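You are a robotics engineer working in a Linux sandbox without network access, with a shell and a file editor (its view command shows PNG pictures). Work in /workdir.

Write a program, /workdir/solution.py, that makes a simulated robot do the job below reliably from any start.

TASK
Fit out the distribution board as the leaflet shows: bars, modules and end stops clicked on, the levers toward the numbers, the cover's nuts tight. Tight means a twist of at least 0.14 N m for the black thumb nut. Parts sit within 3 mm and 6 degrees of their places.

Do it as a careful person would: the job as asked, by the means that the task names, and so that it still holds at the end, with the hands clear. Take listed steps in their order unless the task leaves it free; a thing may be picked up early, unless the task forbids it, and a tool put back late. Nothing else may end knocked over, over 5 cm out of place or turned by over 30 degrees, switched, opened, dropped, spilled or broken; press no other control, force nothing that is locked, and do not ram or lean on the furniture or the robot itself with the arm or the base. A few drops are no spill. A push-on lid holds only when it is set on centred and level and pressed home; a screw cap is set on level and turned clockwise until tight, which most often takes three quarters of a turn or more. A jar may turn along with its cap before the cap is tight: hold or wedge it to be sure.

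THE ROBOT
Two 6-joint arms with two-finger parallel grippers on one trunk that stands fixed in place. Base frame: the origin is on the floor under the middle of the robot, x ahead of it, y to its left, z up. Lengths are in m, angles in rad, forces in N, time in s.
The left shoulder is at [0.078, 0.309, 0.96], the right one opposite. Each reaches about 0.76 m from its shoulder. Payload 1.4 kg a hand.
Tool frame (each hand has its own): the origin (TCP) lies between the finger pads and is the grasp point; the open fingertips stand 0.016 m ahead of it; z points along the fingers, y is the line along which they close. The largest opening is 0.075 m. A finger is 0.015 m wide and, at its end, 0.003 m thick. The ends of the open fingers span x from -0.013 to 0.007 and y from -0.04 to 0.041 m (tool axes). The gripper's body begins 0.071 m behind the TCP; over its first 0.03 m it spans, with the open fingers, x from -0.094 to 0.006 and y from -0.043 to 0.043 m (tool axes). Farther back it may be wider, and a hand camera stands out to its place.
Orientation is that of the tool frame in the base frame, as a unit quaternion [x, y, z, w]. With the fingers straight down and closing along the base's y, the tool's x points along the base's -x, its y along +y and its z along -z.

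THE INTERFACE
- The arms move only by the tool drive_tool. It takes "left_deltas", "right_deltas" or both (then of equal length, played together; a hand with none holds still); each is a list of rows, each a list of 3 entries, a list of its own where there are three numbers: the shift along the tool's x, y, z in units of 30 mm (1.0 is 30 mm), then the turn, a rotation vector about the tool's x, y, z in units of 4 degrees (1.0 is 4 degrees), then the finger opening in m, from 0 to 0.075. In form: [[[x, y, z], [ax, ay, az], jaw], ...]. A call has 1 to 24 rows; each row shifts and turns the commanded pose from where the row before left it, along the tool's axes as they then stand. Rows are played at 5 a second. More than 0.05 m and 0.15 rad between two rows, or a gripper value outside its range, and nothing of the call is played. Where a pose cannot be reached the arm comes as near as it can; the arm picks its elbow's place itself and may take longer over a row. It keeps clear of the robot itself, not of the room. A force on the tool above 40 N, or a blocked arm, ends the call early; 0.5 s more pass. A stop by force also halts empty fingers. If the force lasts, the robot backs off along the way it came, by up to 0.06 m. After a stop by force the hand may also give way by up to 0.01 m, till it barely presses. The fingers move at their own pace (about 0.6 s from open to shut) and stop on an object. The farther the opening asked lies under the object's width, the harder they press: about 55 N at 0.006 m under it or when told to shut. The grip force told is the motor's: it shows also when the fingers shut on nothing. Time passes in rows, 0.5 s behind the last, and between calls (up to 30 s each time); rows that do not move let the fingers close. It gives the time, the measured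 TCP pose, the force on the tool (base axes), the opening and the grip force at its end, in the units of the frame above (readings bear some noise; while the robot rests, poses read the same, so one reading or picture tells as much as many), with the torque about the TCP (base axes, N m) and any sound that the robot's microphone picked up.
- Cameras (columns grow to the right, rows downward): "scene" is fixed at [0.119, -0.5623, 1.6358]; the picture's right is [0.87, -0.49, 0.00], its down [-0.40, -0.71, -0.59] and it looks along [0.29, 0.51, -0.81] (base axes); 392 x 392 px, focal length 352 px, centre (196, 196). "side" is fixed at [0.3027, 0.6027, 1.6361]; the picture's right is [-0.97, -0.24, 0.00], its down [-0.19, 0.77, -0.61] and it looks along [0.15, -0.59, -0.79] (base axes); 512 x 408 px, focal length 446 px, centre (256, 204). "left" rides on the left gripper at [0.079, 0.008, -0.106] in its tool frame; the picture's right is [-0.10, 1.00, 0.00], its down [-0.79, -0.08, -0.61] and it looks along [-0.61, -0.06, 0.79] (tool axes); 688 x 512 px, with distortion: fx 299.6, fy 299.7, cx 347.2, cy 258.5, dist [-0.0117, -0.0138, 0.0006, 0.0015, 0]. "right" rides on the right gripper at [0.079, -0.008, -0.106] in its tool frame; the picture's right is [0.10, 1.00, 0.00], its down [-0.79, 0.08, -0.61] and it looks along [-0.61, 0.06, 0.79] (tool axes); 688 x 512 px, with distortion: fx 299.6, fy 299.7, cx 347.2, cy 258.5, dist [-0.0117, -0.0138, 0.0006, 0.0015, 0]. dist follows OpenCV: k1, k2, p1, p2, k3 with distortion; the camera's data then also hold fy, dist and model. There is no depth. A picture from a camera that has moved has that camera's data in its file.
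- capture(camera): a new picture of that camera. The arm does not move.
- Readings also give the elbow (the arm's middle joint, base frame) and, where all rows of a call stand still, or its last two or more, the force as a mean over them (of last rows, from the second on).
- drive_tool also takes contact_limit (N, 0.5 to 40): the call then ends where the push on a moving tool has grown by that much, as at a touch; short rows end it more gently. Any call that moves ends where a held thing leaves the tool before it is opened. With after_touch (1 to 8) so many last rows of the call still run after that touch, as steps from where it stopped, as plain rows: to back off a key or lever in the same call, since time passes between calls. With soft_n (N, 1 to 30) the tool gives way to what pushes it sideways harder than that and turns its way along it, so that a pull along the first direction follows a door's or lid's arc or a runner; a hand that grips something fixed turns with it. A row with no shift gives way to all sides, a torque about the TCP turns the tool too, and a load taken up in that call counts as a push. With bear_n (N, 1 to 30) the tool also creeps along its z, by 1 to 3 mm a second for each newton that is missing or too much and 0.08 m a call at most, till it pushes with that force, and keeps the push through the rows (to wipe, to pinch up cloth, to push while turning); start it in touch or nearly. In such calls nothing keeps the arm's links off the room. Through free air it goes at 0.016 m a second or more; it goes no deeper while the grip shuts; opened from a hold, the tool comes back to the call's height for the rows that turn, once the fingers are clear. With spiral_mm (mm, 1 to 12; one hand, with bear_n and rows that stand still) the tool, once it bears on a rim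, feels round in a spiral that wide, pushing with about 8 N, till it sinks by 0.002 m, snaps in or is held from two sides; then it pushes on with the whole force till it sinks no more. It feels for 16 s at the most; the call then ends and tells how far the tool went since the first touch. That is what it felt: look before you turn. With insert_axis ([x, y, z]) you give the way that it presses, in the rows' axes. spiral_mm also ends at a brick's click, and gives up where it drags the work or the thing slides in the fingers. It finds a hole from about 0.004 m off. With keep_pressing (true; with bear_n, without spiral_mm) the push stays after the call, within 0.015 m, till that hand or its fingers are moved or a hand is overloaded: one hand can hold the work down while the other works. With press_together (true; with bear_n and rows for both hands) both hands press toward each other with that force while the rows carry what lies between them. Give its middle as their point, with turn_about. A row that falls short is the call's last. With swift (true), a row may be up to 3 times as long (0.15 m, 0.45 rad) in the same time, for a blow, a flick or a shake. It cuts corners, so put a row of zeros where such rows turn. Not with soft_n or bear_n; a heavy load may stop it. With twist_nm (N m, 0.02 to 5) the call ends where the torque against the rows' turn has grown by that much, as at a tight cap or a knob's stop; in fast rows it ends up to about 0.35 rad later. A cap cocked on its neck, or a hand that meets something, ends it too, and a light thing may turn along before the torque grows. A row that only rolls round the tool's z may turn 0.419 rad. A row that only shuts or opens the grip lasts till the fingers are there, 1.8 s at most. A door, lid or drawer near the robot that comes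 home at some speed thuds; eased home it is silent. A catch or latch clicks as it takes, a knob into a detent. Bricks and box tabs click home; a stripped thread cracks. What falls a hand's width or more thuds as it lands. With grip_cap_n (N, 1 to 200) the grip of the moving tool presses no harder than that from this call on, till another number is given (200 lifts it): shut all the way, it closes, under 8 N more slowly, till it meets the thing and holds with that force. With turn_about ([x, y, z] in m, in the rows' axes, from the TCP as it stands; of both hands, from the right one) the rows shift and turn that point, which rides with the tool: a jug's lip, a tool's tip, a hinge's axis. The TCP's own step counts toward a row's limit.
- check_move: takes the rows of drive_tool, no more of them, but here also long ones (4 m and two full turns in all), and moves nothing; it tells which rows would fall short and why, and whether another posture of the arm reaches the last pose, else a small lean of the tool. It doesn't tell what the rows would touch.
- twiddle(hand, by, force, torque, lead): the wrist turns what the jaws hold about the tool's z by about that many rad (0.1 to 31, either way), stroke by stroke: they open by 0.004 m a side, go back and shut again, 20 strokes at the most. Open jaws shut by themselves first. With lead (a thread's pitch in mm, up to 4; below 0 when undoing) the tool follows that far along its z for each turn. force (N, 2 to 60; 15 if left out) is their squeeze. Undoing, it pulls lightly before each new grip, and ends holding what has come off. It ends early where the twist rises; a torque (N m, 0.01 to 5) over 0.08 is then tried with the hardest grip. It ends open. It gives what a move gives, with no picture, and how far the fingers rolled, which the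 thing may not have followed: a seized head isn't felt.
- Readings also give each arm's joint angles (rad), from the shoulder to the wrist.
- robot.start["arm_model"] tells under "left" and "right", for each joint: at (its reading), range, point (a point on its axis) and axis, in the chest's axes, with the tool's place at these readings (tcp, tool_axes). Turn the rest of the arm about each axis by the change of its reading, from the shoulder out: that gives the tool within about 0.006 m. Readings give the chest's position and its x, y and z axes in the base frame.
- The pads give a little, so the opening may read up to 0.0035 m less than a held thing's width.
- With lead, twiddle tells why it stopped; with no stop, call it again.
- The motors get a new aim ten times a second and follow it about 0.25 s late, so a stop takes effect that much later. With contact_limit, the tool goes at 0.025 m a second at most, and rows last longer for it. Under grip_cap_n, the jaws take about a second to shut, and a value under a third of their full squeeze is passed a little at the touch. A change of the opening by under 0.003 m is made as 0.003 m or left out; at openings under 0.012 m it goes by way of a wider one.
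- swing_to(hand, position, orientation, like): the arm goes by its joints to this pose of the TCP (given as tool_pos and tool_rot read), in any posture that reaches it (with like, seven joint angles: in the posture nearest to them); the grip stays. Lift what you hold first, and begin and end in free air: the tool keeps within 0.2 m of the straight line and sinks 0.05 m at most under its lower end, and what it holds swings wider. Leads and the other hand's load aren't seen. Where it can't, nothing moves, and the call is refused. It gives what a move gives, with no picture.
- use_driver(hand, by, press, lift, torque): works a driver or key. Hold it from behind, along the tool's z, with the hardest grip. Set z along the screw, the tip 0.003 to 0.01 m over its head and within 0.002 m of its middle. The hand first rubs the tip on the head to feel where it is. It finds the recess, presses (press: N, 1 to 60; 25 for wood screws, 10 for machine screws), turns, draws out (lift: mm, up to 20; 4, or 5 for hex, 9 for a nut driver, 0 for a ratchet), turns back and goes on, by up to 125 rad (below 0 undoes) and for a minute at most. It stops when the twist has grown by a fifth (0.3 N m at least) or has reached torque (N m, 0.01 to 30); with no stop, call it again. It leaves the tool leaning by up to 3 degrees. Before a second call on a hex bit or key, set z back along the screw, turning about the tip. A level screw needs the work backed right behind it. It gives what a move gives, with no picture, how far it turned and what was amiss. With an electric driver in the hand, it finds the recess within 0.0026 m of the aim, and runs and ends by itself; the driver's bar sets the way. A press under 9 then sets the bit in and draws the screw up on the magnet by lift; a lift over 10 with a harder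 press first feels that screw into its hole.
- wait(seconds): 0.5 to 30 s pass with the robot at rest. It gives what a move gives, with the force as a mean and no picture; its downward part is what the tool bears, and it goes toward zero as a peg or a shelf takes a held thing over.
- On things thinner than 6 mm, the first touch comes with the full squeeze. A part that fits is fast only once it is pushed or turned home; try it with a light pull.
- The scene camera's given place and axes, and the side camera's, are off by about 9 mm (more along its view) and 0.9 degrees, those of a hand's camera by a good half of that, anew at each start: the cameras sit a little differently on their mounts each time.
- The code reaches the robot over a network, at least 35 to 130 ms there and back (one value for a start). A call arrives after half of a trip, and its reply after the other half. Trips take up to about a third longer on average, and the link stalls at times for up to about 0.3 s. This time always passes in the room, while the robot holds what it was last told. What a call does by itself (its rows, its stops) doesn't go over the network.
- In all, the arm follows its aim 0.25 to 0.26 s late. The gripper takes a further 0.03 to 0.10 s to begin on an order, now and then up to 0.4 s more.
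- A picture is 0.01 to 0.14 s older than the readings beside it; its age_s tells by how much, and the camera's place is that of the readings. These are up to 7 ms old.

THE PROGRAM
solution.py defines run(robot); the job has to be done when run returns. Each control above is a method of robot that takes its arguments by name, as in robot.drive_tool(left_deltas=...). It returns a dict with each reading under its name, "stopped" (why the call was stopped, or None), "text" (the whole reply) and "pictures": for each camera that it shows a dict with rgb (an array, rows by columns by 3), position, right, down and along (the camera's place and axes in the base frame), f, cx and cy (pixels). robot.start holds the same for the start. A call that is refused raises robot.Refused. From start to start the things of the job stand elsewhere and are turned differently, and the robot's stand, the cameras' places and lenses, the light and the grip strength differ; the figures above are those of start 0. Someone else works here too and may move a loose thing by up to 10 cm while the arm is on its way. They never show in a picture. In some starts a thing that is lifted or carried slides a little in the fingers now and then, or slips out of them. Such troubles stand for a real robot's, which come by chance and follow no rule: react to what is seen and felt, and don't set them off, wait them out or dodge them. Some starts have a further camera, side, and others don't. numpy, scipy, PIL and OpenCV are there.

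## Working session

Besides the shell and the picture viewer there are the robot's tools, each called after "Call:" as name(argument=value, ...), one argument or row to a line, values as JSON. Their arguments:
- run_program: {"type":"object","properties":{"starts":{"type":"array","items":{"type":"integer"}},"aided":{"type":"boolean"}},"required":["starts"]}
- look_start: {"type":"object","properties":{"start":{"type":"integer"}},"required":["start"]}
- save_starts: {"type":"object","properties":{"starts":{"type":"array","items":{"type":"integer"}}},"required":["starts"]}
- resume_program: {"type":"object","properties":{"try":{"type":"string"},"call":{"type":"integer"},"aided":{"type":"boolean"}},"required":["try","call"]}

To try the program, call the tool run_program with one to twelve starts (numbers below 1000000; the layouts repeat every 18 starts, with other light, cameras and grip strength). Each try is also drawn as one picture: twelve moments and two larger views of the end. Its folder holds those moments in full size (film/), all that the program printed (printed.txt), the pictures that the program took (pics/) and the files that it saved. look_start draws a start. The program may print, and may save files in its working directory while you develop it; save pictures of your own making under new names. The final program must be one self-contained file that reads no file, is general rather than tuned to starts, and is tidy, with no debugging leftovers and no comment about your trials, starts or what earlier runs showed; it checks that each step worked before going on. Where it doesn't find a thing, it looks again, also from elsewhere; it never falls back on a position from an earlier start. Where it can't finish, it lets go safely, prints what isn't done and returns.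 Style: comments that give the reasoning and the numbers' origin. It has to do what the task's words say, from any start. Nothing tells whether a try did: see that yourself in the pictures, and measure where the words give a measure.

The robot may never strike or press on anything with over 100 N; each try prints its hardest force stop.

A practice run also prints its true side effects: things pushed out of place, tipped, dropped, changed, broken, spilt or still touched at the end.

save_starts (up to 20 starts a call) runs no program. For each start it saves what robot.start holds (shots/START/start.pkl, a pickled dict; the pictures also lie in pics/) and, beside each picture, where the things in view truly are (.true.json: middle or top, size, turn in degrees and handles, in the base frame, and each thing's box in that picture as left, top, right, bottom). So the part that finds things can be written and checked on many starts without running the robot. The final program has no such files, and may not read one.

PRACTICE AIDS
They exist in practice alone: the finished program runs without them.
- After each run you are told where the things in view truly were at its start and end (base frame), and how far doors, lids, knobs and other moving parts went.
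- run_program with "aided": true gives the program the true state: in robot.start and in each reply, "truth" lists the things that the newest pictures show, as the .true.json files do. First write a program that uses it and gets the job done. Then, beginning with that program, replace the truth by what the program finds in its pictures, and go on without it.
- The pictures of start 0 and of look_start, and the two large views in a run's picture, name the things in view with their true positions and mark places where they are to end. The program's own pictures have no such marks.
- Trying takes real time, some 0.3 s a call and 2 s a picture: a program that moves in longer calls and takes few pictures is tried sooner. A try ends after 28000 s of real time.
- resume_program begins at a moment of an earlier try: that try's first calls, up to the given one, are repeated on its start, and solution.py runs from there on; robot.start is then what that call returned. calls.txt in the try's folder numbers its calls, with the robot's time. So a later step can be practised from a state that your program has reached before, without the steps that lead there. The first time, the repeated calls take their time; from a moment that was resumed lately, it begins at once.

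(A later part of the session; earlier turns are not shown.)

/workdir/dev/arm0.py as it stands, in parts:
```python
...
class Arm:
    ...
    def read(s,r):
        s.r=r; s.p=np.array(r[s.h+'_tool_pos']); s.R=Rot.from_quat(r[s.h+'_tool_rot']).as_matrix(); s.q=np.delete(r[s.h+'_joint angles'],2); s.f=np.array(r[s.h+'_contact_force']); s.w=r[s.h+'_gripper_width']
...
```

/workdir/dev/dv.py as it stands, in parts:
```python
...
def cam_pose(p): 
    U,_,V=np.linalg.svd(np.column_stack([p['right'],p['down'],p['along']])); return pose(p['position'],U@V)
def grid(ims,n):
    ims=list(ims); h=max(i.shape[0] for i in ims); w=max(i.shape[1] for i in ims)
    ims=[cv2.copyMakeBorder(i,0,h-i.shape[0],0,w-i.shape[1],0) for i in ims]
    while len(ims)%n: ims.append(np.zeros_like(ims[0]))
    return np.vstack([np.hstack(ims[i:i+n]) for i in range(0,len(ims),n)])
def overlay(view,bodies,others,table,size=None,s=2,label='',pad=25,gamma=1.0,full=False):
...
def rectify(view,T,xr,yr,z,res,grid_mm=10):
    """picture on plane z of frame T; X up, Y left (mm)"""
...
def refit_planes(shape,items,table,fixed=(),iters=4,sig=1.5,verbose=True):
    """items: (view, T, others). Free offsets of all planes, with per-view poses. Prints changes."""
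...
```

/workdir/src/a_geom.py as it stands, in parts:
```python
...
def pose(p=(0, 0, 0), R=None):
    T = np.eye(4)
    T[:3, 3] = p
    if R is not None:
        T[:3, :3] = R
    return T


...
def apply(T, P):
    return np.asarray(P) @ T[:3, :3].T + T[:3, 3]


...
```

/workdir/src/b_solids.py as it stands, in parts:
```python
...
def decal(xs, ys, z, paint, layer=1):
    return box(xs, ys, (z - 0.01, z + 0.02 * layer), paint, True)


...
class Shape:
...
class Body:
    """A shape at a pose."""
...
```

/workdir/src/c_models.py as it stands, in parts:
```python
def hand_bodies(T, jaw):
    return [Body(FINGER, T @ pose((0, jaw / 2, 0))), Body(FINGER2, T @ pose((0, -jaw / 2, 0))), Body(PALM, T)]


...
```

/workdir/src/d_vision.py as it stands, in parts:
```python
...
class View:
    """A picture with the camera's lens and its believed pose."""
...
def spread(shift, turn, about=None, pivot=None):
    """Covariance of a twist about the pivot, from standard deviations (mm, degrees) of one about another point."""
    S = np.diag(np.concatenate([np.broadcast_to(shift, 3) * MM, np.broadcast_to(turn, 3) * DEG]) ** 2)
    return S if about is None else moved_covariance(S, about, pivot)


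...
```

View /workdir/tmp/a.png

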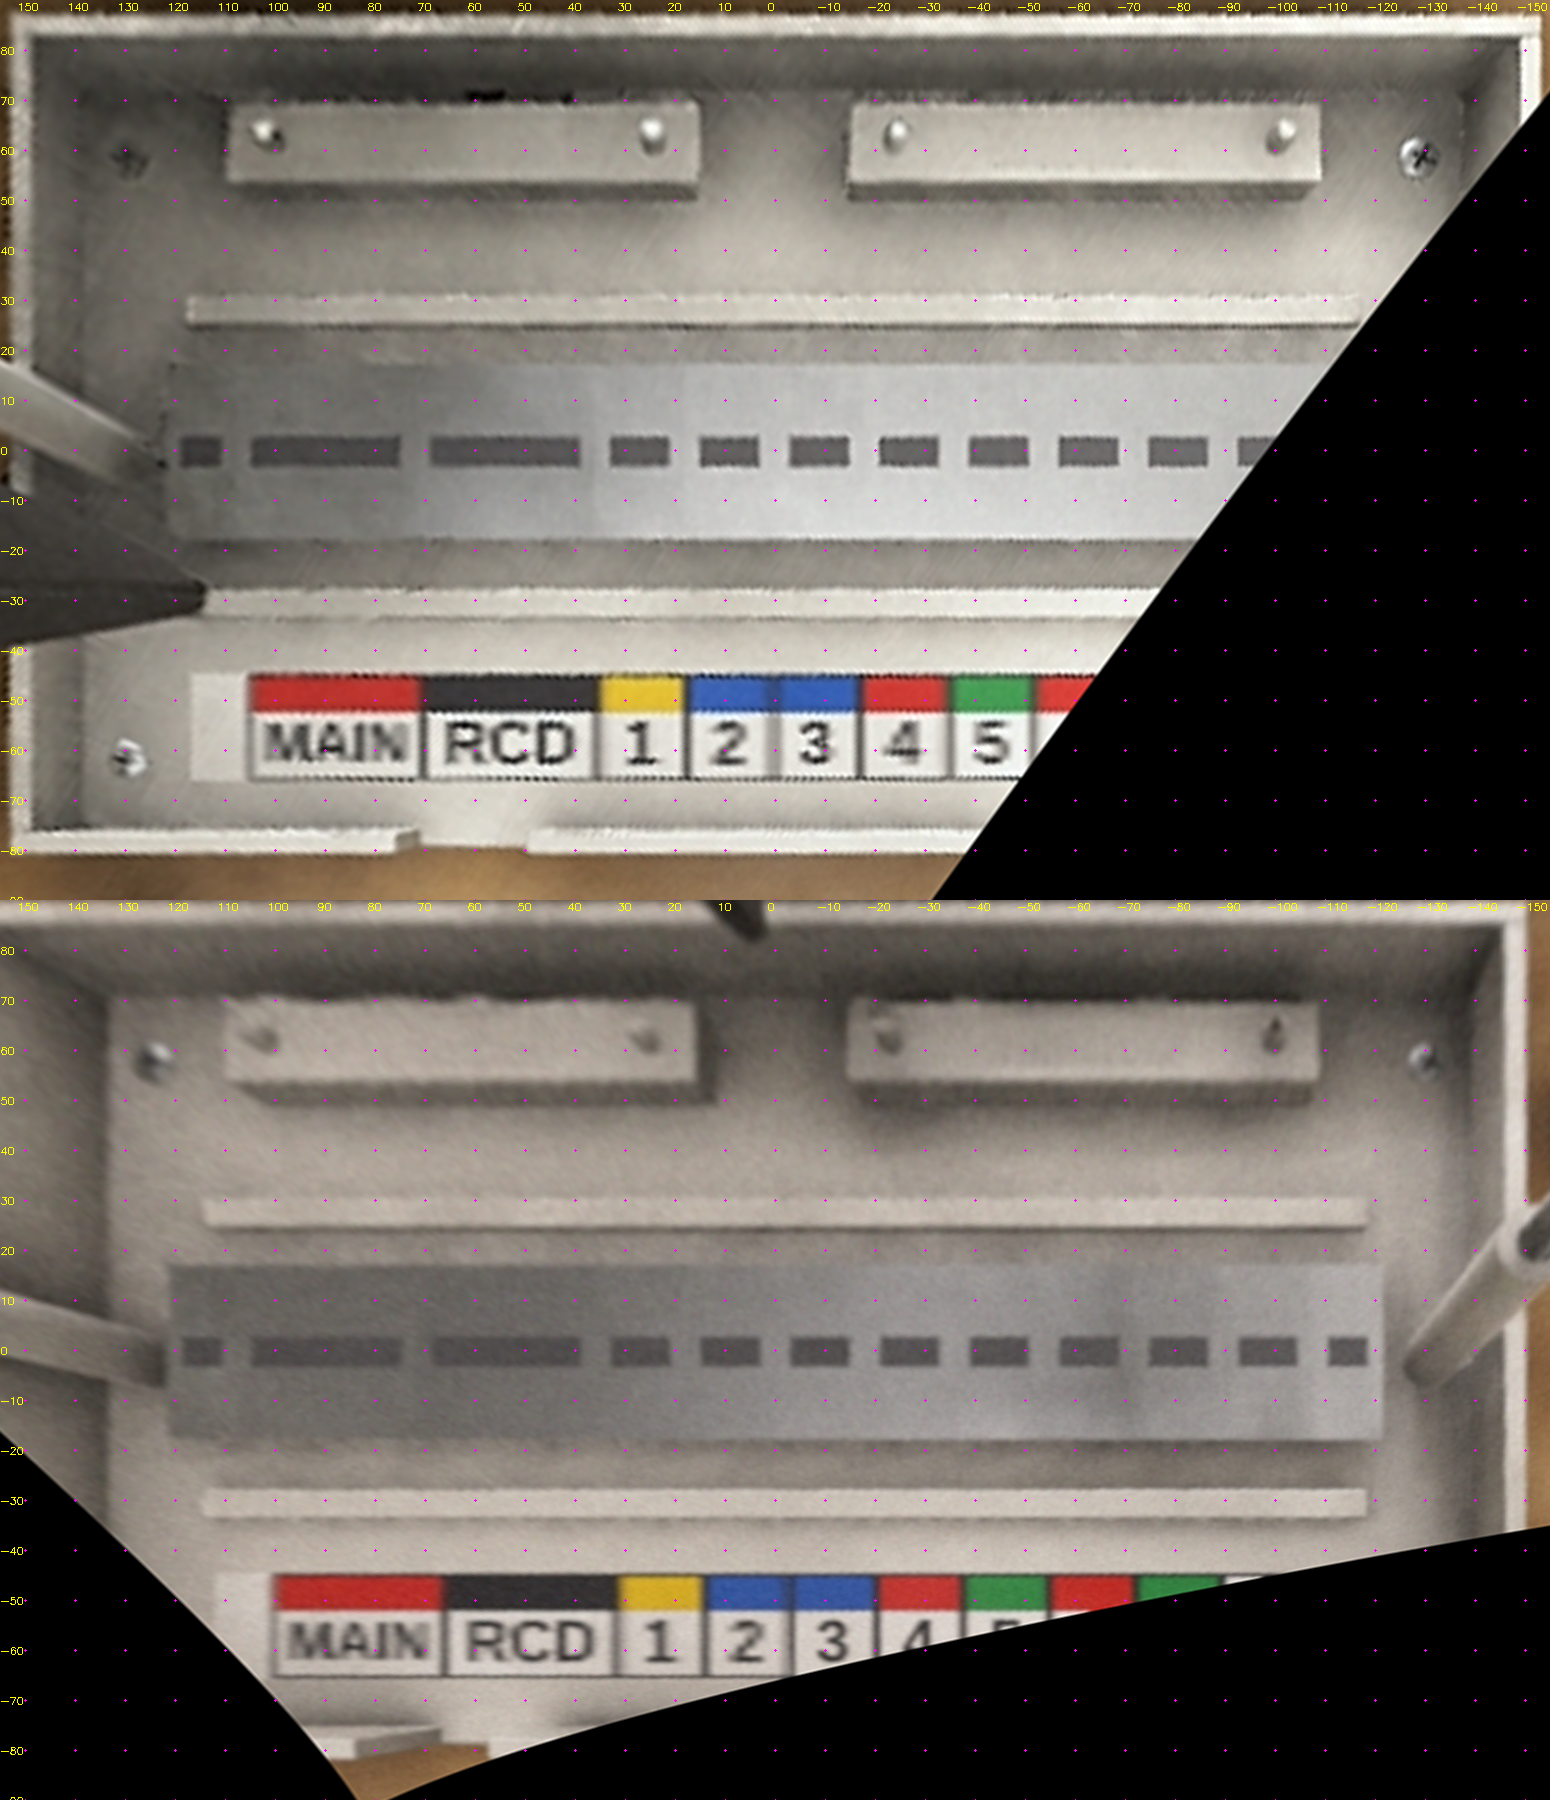

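```bash
cd /workdir; cat > tmp/mod.py <<'E'
def make_base():
    P='plastic'
    cols='red black yellow blue blue red green red green'.split(); ys=[108,72,36,18,0,-18,-36,-54,-72,-90,-108]
    cells=list(zip([122]+ys,ys+[-122]))
    S=[box((-80,80),(-146,146),(0,3),P),box((76,80),(-146,146),(3,25),P),box((-76,76),(142,146),(3,25),P),box((-76,76),(-146,-142),(3,25),P),
     box((-80,-76),(72.5,146),(3,25),P),box((-80,-76),(-47.5,47.5),(3,25),P),box((-80,-76),(-146,-72.5),(3,25),P),
     box((-17.5,17.5),(-122,122),(3,10.5),'rail'),box((27,33),(-119,119),(3,5.5),P),box((-33,-27),(-119,119),(3,5.5),P),
     box((53,69),(15,109),(3,12.4),P),box((53,69),(-109,-15),(3,12.4),P),rod(0,133,5.7,(3,65),P),rod(0,-133,5.7,(3,65),P),rod(0,133,3,(65,76),'steel'),rod(0,-133,3,(65,76),'steel')]
    S+=[rod(61,y,2.2,(12.4,17.5),P,8) for y in (100,24,-24,-100)]
    S+=[decal((-52,-44),(a,b),3,c) for a,b,c in zip(ys[1:],ys,cols)]
    S+=[decal((-3,3),(b+3,a-3),10.5,'slot') for a,b in cells]
    return Shape(S)
def module(w,colour):
    h=w/2-0.2; P='plastic'
    S=[box((-42.5,42.5),(-h,h),(5,46),P),box((-42.5,-18),(-h,h),(0,5),P),box((18,42.5),(-h,h),(0,5),P),box((-22.5,22.5),(-h,h),(46,70),P)]
    if colour:
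        S+=[box((-18,-12),(-h+3,h-3),(70,76),colour),decal((8,21),(-h+1,h-1),70,colour),decal((-12,-3),(-h+3,h-3),70,'slot')]
        for y in ([0] if w<20 else [-9,9]):
            S+=[decal((s*36.5-2,s*36.5+2),(y-4,y+4),46,'black') for s in (-1,1)]
    return Shape(S,2.5)
E
cat > tmp/t.py <<'E'
exec(open('dev/dv.py').read()); exec(open('tmp/mod.py').read())
L={l['n']:l for l in pickle.load(open('runs/005_start0/log.pkl','rb'))}
def mk(l):
    v=View(l['pic'],cam_pose(l['pic'])); v.hand=hand_bodies(pose(l['p'],l['R']),l['w']); return v
def lay(sh,c,R):
    T=pose((0,0,0),R); p=apply(T,sh.corners); m=(p.max(0)+p.min(0))/2; return pose((c[0]-m[0],c[1]-m[1],0.74-p[:,2].min()),R)
def multi(sh,Rs,c,names,thr=0.4,sig=1,show=None):
    items=[];ims=[]
    for n in names:
        v=mk(L[n]); best=None
        for k,R in enumerate(Rs):
            T=lay(sh,c,R); tab=pose((0,0,0.74))
            for sg in (sig,0.3):
                f=fit(v,[Body(sh,T)],[],tab,T[:3,3],spread(9*sg,2.5*sg),carry=True); T=f.move@T; tab=f.move@tab
            if best is None or f.score>best[0]: best=(f.score,k,T,tab)
        print(n,round(best[0],2),best[1],best[2][:3,3]); ims.append(overlay(v,[Body(sh,best[2])],[],best[3],(450,400),label=n))
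        if best[0]>thr: items.append((v,best[2],[]))
    return items,ims,best[3]
if __name__=='__main__':
  ims=[]
  sh=module(18,'blue'); items,im,tab=multi(sh,[rz(22*DEG)],(0.343,0.208),['blue','blue2','main2','main3','main']); ims+=im[:2]
  Ts=refit_planes(sh,items,tab,fixed=[(0,X)],iters=5,sig=2)
  r=[rectify(items[0][0],Ts[0],(-45,45),(-15,15),70,0.15,5),rectify(items[1][0],Ts[1],(-45,45),(-15,15),70,0.15,5),rectify(items[1][0],Ts[1],(-45,45),(-15,15),46,0.15,5)]
  sh=module(36,'red'); items,im,tab=multi(sh,[rz(a*DEG)@rx(s*90*DEG) for a in (-49,131,41,-139) for s in (1,-1)],(0.365,0.316),['main','main2','main3','blue2']); ims+=im[:3]
  Ts=refit_planes(sh,items,tab,fixed=[(0,X)],iters=5,sig=2)
  r+=[rectify(items[2][0],Ts[2],(-45,45),(-22,22),70,0.15,5)]
  sh=module(36,'black'); items,im,tab=multi(sh,[rz(a*DEG)@rx(s*90*DEG) for a in (5,185,95,-85) for s in (1,-1)],(0.715,-0.26),['rcd']); ims+=im
  r+=[rectify(items[0][0],items[0][1],(-45,45),(-22,22),70,0.15,5)]
  cv2.imwrite('tmp/a.png',np.vstack([grid(ims,3),cv2.resize(np.hstack(r),(grid(ims,3).shape[1],600))]))
E
python3 tmp/t.py; cp tmp/t.py tmp/multi.py
```

```text
blue 0.81 0 [0.332 0.197 0.736]
blue2 0.82 0 [0.333 0.205 0.734]
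main2 0.82 0 [0.338 0.204 0.741]
main3 0.14 0 [0.34  0.207 0.736]
main 0.72 0 [0.336 0.199 0.746]
 0 plastic  x  -42.5    42.5  y   -8.8     8.7  z    4.6    45.6 
 1 plastic  x  -42.7?  -18.3? y   -8.8?    8.5? z    0.1?    5.3?
 2 plastic  x   17.8?   42.0  y   -8.8?    8.6? z    0.5?    4.4?
 3 plastic  x  -22.3    22.4  y   -8.8     8.7  z   46.7?   69.7 
 4 blue     x  -18.9   -12.9  y   -5.9     6.0  z   70.3    75.5 
 5 blue     x    7.9    21.2  y   -7.8     7.8  z   70.0    70.0 
 6 slot     x  -13.2    -3.1  y   -5.9     5.8  z   70.0    70.0 
 7 black    x  -38.4   -34.7  y   -4.0?    4.5  z   46.0    46.0 
 8 black    x   34.6    38.4  y   -4.3     4.5  z   46.0    46.0 
main 0.97 0 [0.384 0.33  0.755]
main2 0.89 3 [0.39  0.333 0.749]
main3 0.85 3 [0.397 0.326 0.744]
blue2 0.0 0 [0.386 0.331 0.758]
 0 plastic  x  -42.5    42.5  y  -17.6?   17.7? z    4.8    45.9 
 1 plastic  x  -42.5   -17.8  y  -17.5?   17.7? z   -0.0     5.0?
 2 plastic  x   17.8    42.4  y  -17.4?   17.9? z    0.0     5.0?
 3 plastic  x  -22.5    22.5  y  -17.5?   17.4? z   47.1?   70.0 
 4 red      x  -18.4   -12.8  y  -14.9?   14.6? z   69.9    75.9 
 5 red      x    8.1    21.4  y  -17.1?   17.3? z   70.0    70.0 
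 6 slot     x  -12.0?   -3.0  y  -15.1?   14.8? z   70.0    70.0 
 7 black    x  -38.5   -34.5  y  -13.7?   -4.7? z   46.0    46.0 
 8 black    x   34.8    38.7  y  -13.3?   -4.7? z   46.0    46.0 
 9 black    x  -38.5?  -34.5? y    5.0?   13.0? z   46.0    46.0 
10 black    x   34.5?   38.5? y    5.0?   13.0? z   46.0    46.0 
rcd 0.24 7 [ 0.696 -0.249  0.759]Traceback (most recent call last):
  File "/workdir/tmp/t.py", line 28, in <module>
    r+=[rectify(items[0][0],items[0][1],(-45,45),(-22,22),70,0.15,5)]
                ~~~~~^^^
IndexError: list index out of range
```

View /workdir/tmp/a.png

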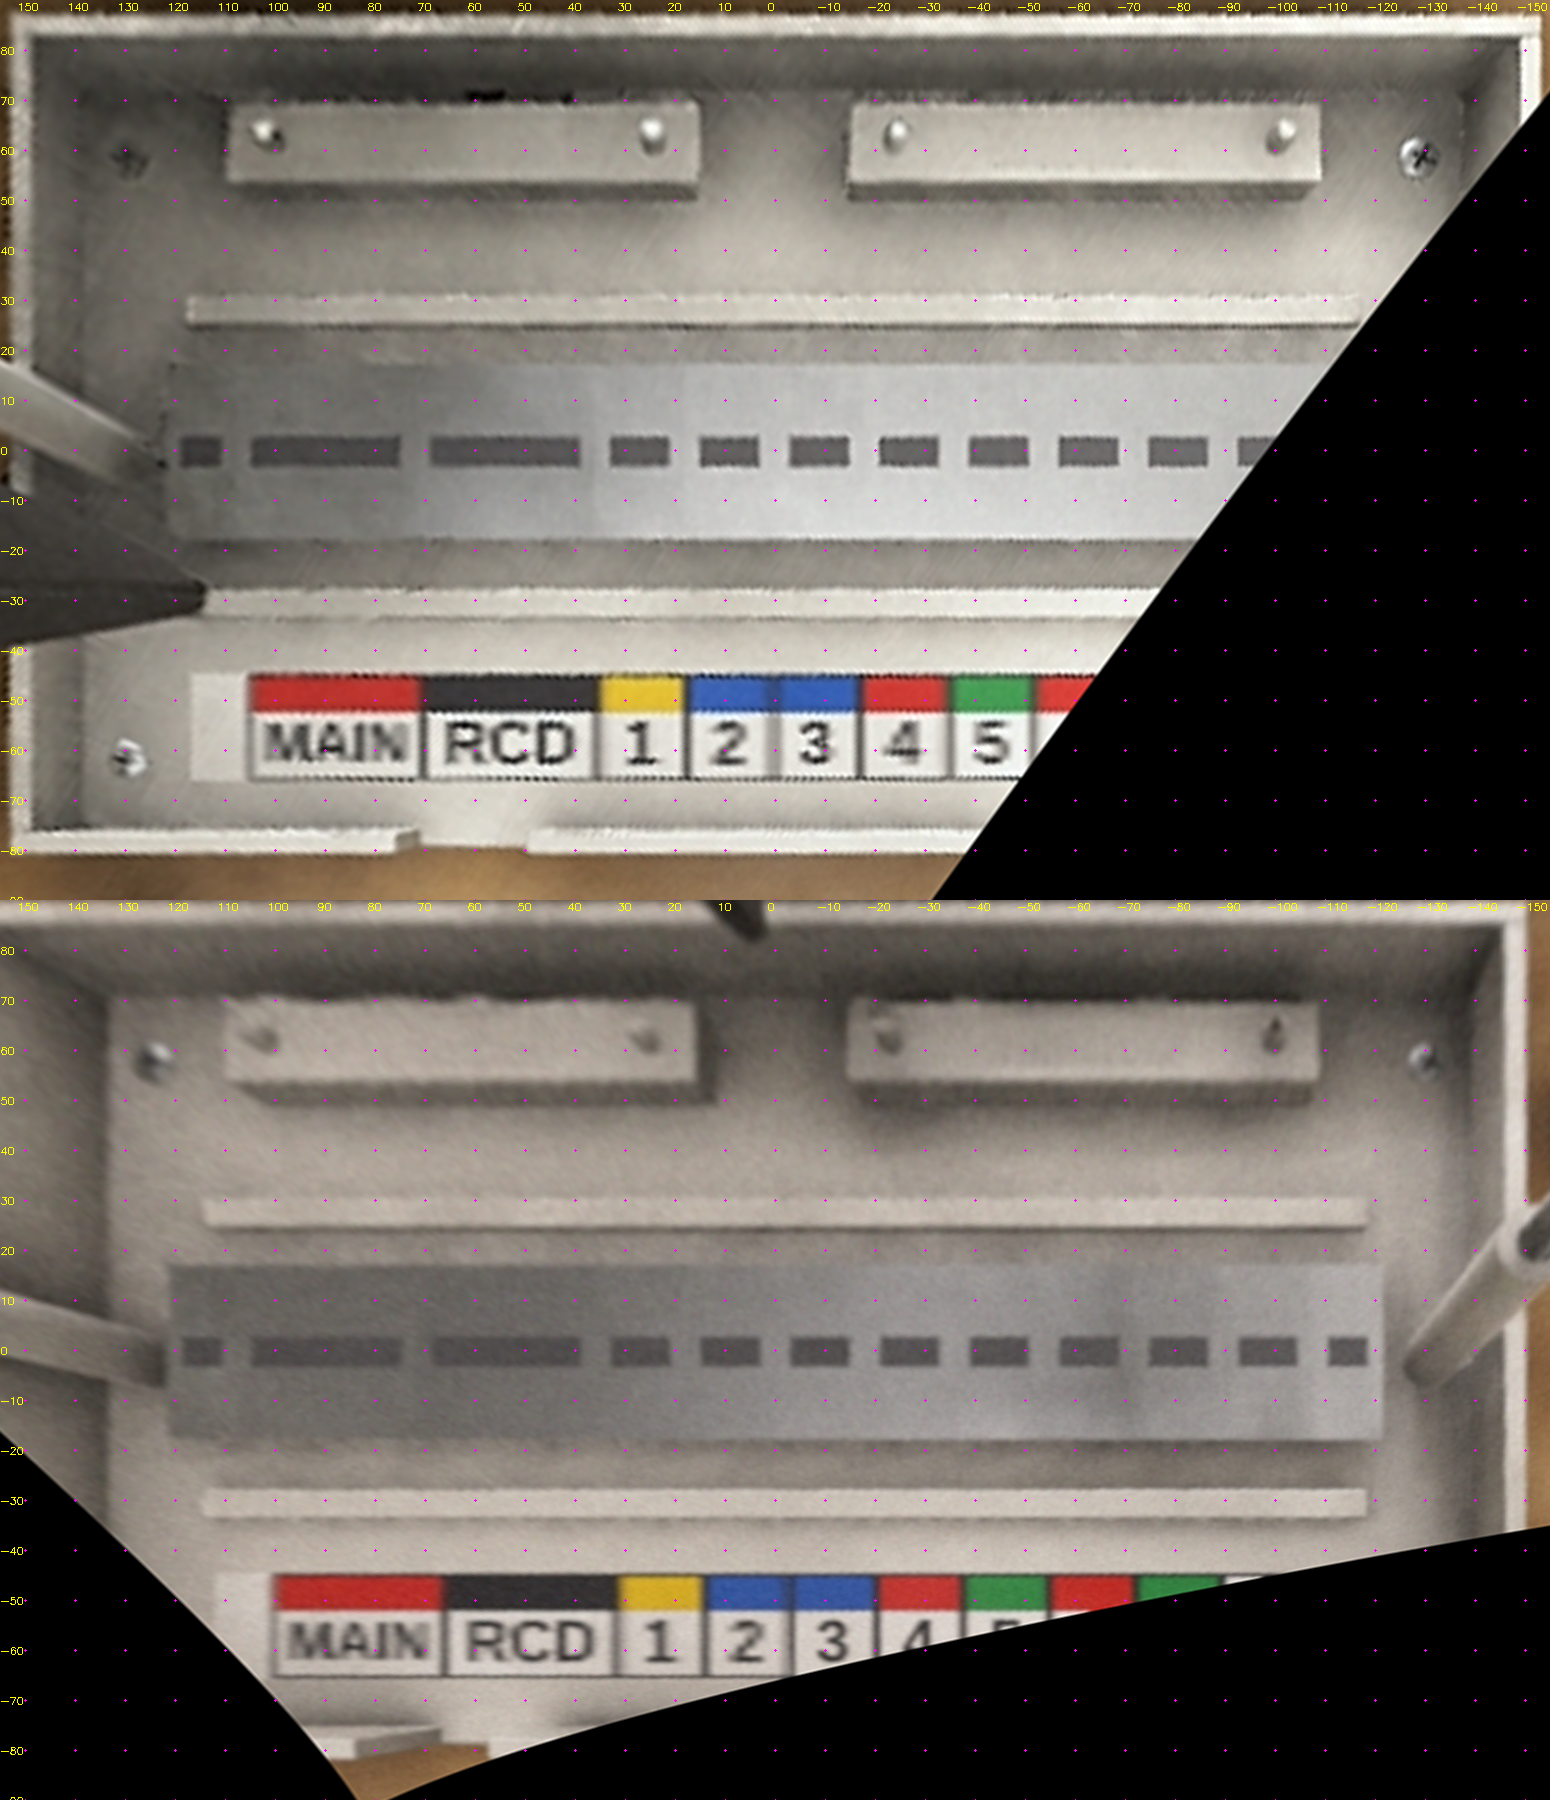

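```bash
cd /workdir; ls; ls src dev tmp runs; wc -l src/* dev/*
```

```text
dev
lst.py
lst2.py
pics
runs
shots
solution.py
src
start0
tmp
up.py
dev:
__pycache__
arm0.py
base0.py
dv.py
kin.py
kin0.py
show.py

runs:
002_start1
003_start0
004_start0
005_start0
006_start0
006_start1
006_start3

src:
a_geom.py
b_solids.py
c_models.py
d_vision.py

tmp:
Ts.pkl
a.png
b.png
c.png
m0.png
m1.png
mod.py
multi.py
t.py
views.pkl
    105 src/a_geom.py
    128 src/b_solids.py
     15 src/c_models.py
    241 src/d_vision.py
      0 dev/__pycache__
     52 dev/arm0.py
     28 dev/base0.py
     77 dev/dv.py
     34 dev/kin.py
     29 dev/kin0.py
     18 dev/show.py
    727 totalwc: dev/__pycache__: Is a directory
```

```bash
cd /workdir; cat src/a_geom.py src/b_solids.py src/c_models.py
```

```text
import math

import cv2
import numpy as np
from scipy.spatial import ConvexHull
from scipy.spatial.transform import Rotation

cv2.setNumThreads(1)
MM = 1e-3
DEG = math.pi / 180
X, Y, Z = np.eye(3)


# ---------------------------------------------------------------------------
# Poses (4 x 4 matrices). A twist is [shift, rotation vector] about a pivot.
# ---------------------------------------------------------------------------
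def rx(a):
    c, s = math.cos(a), math.sin(a)
    return np.array([[1.0, 0, 0], [0, c, -s], [0, s, c]])


def ry(a):
    c, s = math.cos(a), math.sin(a)
    return np.array([[c, 0, s], [0, 1.0, 0], [-s, 0, c]])


def rz(a):
    c, s = math.cos(a), math.sin(a)
    return np.array([[c, -s, 0], [s, c, 0], [0, 0, 1.0]])


def skew(v):
    return np.array([[0, -v[2], v[1]], [v[2], 0, -v[0]], [-v[1], v[0], 0.0]])


def cross(a, b):
    return np.array([a[1] * b[2] - a[2] * b[1], a[2] * b[0] - a[0] * b[2], a[0] * b[1] - a[1] * b[0]])


def norm(v):
    return math.sqrt(float(np.dot(v, v)))


def unit(v):
    return np.asarray(v, float) / max(norm(v), 1e-12)


def rot(v):
    a = norm(v)
    if a < 1e-12:
        return np.eye(3)
    k = skew(np.asarray(v) / a)
    return np.eye(3) + math.sin(a) * k + (1 - math.cos(a)) * k @ k


def rotvec(R):
    v = 0.5 * np.array([R[2, 1] - R[1, 2], R[0, 2] - R[2, 0], R[1, 0] - R[0, 1]])
    s, c = norm(v), 0.5 * (np.trace(R) - 1)
    if c < -0.9:
        return Rotation.from_matrix(R).as_rotvec()
    return v * (math.atan2(s, c) / s) if s > 1e-12 else v


def pose(p=(0, 0, 0), R=None):
    T = np.eye(4)
    T[:3, 3] = p
    if R is not None:
        T[:3, :3] = R
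    return T


def inv(T):
    return pose(-T[:3, :3].T @ T[:3, 3], T[:3, :3].T)


def apply(T, P):
    return np.asarray(P) @ T[:3, :3].T + T[:3, 3]


def shifted(T, d):
    return pose(T[:3, 3] + d, T[:3, :3])


def twisted(T, twist, pivot=None):
    pivot = T[:3, 3] if pivot is None else pivot
    Q = rot(twist[3:])
    return pose(pivot + Q @ (T[:3, 3] - pivot) + twist[:3], Q @ T[:3, :3])


def twist_between(A, B):
    """The twist about A's origin that takes A to B."""
    return np.concatenate([B[:3, 3] - A[:3, 3], rotvec(B[:3, :3] @ A[:3, :3].T)])


def blend(A, B, s):
    return twisted(A, s * twist_between(A, B))


def frame(y, z):
    """The rotation with the given y and z axes."""
    return np.column_stack([cross(y, z), y, z])


def heading(T, axis=0):
    return math.atan2(T[1, axis], T[0, axis])


# ---------------------------------------------------------------------------
# Shapes. Every thing is a set of convex solids, which serve for predicting
# its edges in a picture and for keeping clear of it.
# ---------------------------------------------------------------------------
# Rough colours in even light. Only the direction of the step from one colour
# to the next is used, so a colour cast does not matter.
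COLOURS = {
    "wood": (165, 122, 72), "plastic": (200, 197, 189), "paper": (222, 220, 214), "rail": (150, 153, 158),
    "slot": (70, 70, 72), "black": (36, 36, 36), "grey": (108, 110, 112), "rib": (88, 92, 100),
    "red": (180, 38, 32), "yellow": (215, 170, 42), "blue": (48, 86, 170), "green": (50, 148, 68),
    "orange": (215, 95, 30), "copper": (185, 88, 38), "brass": (175, 140, 50), "steel": (170, 170, 170),
    "tab": (135, 138, 145), "stand": (150, 108, 66), "finger": (52, 52, 52), "unknown": (128, 128, 128),
}
PAINT = {name: i for i, name in enumerate(COLOURS)}
PALETTE = np.array(list(COLOURS.values()), float)


class Solid:
    """The convex hull of some points (given in mm, kept in m)."""

    def __init__(self, points, paint, print_only=False, smooth=False):
        self.corners = np.array(points, float) * MM
        self.paint, self.print_only, self.smooth = PAINT[paint], print_only, smooth
        planes = ConvexHull(self.corners / MM).equations
        self.planes = planes[np.unique(np.round(planes, 4) + 0.0, axis=0, return_index=True)[1]] * [1, 1, 1, MM]

    def edges(self):
        on = np.abs(self.corners @ self.planes[:, :3].T + self.planes[:, 3]) < 1e-7
        shared = on.T.astype(int) @ on
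        for i, j in zip(*np.nonzero(np.triu(shared, 1) == 2)):
            a, b = self.corners[on[:, i] & on[:, j]]
            # A print has no thickness to speak of: its outline is that of its top.
            if not self.print_only or min(a[2], b[2]) > self.corners[:, 2].max() - 1e-7:
                yield a, b, i, j


def box(xs, ys, zs, paint, print_only=False):
    return Solid([(x, y, z) for x in xs for y in ys for z in zs], paint, print_only)


def decal(xs, ys, z, paint, layer=1):
    return box(xs, ys, (z - 0.01, z + 0.02 * layer), paint, True)


def rod(x, y, radius, zs, paint, sides=12, print_only=False):
    ring = [(x + radius * math.cos(a), y + radius * math.sin(a)) for a in np.arange(sides) * 2 * math.pi / sides]
    return Solid([(u, v, z) for u, v in ring for z in zs], paint, print_only, True)


class Shape:
    def __init__(self, solids, spacing=3.0):
        self.solids = solids
        self.planes = np.vstack([s.planes for s in solids]).astype(np.float32)
        self.first = np.cumsum([0] + [len(s.planes) for s in solids])[:-1]
        self.paints = np.array([s.paint for s in solids])
        corners = np.vstack([s.corners for s in solids])
        self.low, self.high = corners.min(0), corners.max(0)
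        self.lows = np.array([s.corners.min(0) for s in solids], np.float32)
        self.highs = np.array([s.corners.max(0) for s in solids], np.float32)
        self.middle, self.radius = (self.low + self.high) / 2, norm(self.high - self.low) / 2
        self.corners = np.vstack([s.corners for s in solids if not s.print_only])
        points, tangents, source = [], [], []
        for k, s in enumerate(solids):
            for a, b, i, j in s.edges():
                length = norm(b - a) / MM
                if length < (1.0 if s.smooth else 1.9):
                    continue
                # Long edges get their samples farther apart: they would outvote the short ones.
                n = max(1, round(length / (spacing * max(1.0, math.sqrt(length / 40)))))
                for f in (np.arange(n) + 0.5) / n:
                    points.append(a + f * (b - a))
                    tangents.append(unit(b - a))
                    source.append((k, i, j))
        points = np.array(points)
        outside = self.depth(points) > -0.2 * MM
        self.points, self.tangents, self.source = points[outside], np.array(tangents)[outside], np.array(source)[outside]

    def depth(self, P):
        """Signed distance of points to the shape (negative inside; a little short near edges)."""
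        d = np.asarray(P, np.float32) @ self.planes[:, :3].T + self.planes[:, 3]
        return np.maximum.reduceat(d, self.first, axis=1).min(1)

    def cast(self, origin, rays):
        """Distance, paint and normal where the rays first meet the shape."""
        slope = rays.astype(np.float32) @ self.planes[:, :3].T
        slope[slope == 0] = 1e-9
        t = -(self.planes[:, :3] @ origin.astype(np.float32) + self.planes[:, 3]) / slope
        entering = np.where(slope < 0, t, np.float32(-np.inf))
        near = np.maximum.reduceat(entering, self.first, axis=1)
        far = np.minimum.reduceat(np.where(slope < 0, np.float32(np.inf), t), self.first, axis=1)
        near[(near > far) | (near < 0)] = np.inf
        k = near.argmin(1)
        dist = near[np.arange(len(k)), k]
        face = (entering == dist[:, None]).argmax(1)
        return dist, self.paints[k], self.planes[face, :3]


class Body:
    """A shape at a pose."""

    def __init__(self, shape, T):
        self.shape, self.T = shape, T

    def middle(self):
        return apply(self.T, self.shape.middle)


def cast(bodies, origin, rays, table):
    """What unit rays from one point meet first: distance, paint, normal and the body's index (-1: the table)."""
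    normal = np.tile(table[:3, 2], (len(rays), 1))
    dist = ((table[:3, 3] - origin) @ table[:3, 2]) / np.minimum(rays @ table[:3, 2], -1e-3)
    paint, owner = np.full(len(rays), PAINT["wood"]), np.full(len(rays), -1)
    for k, body in enumerate(bodies):
        R, shape = body.T[:3, :3], body.shape
        o, d = (origin - body.T[:3, 3]) @ R, rays @ R
        d[d == 0] = 1e-9
        a, b = (shape.low - 1e-4 - o) / d, (shape.high + 1e-4 - o) / d
        enter, leave = np.minimum(a, b).max(1), np.maximum(a, b).min(1)
        chosen = np.nonzero((enter <= leave) & (leave > 0) & (enter < dist))[0]
        for i in range(0, len(chosen), 1500):
            sel = chosen[i:i + 1500]
            t, p, n = shape.cast(o, d[sel])
            hit = t < dist[sel] + 1e-4 * (owner[sel] < 0)
            sel = sel[hit]
            dist[sel], paint[sel], normal[sel], owner[sel] = t[hit], p[hit], n[hit] @ R.T, k
    return dist, paint, normal, owner


def hand_bodies(T, jaw):
    return [Body(FINGER, T @ pose((0, jaw / 2, 0))), Body(FINGER2, T @ pose((0, -jaw / 2, 0))), Body(PALM, T)]


def finger(s):
    return Shape([Solid([(x, s * y, z) for x, y, z in pts], "unknown") for pts in (
        [(7, -1, 18), (7, 4, 18), (-8, -1, 18), (-8, 4, 18), (7, -1, -72), (7, 27, -72), (7, 27, -46), (-64, -1, -44), (-64, 18, -44), (-64, -1, -72), (-64, 27, -72)],
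        [(x, y, z) for x in (-96, 7) for y in (-1 if s > 0 else -35, 27) for z in (-58, -73)],
        [(x, y, z) for x in (-96, -50) for y in (-1, 27) for z in (-42, -73)])])


FINGER, FINGER2 = finger(1), finger(-1)
PALM = Shape([box((-96, 8), (-46, 46), (-110, -69), "unknown")])
```

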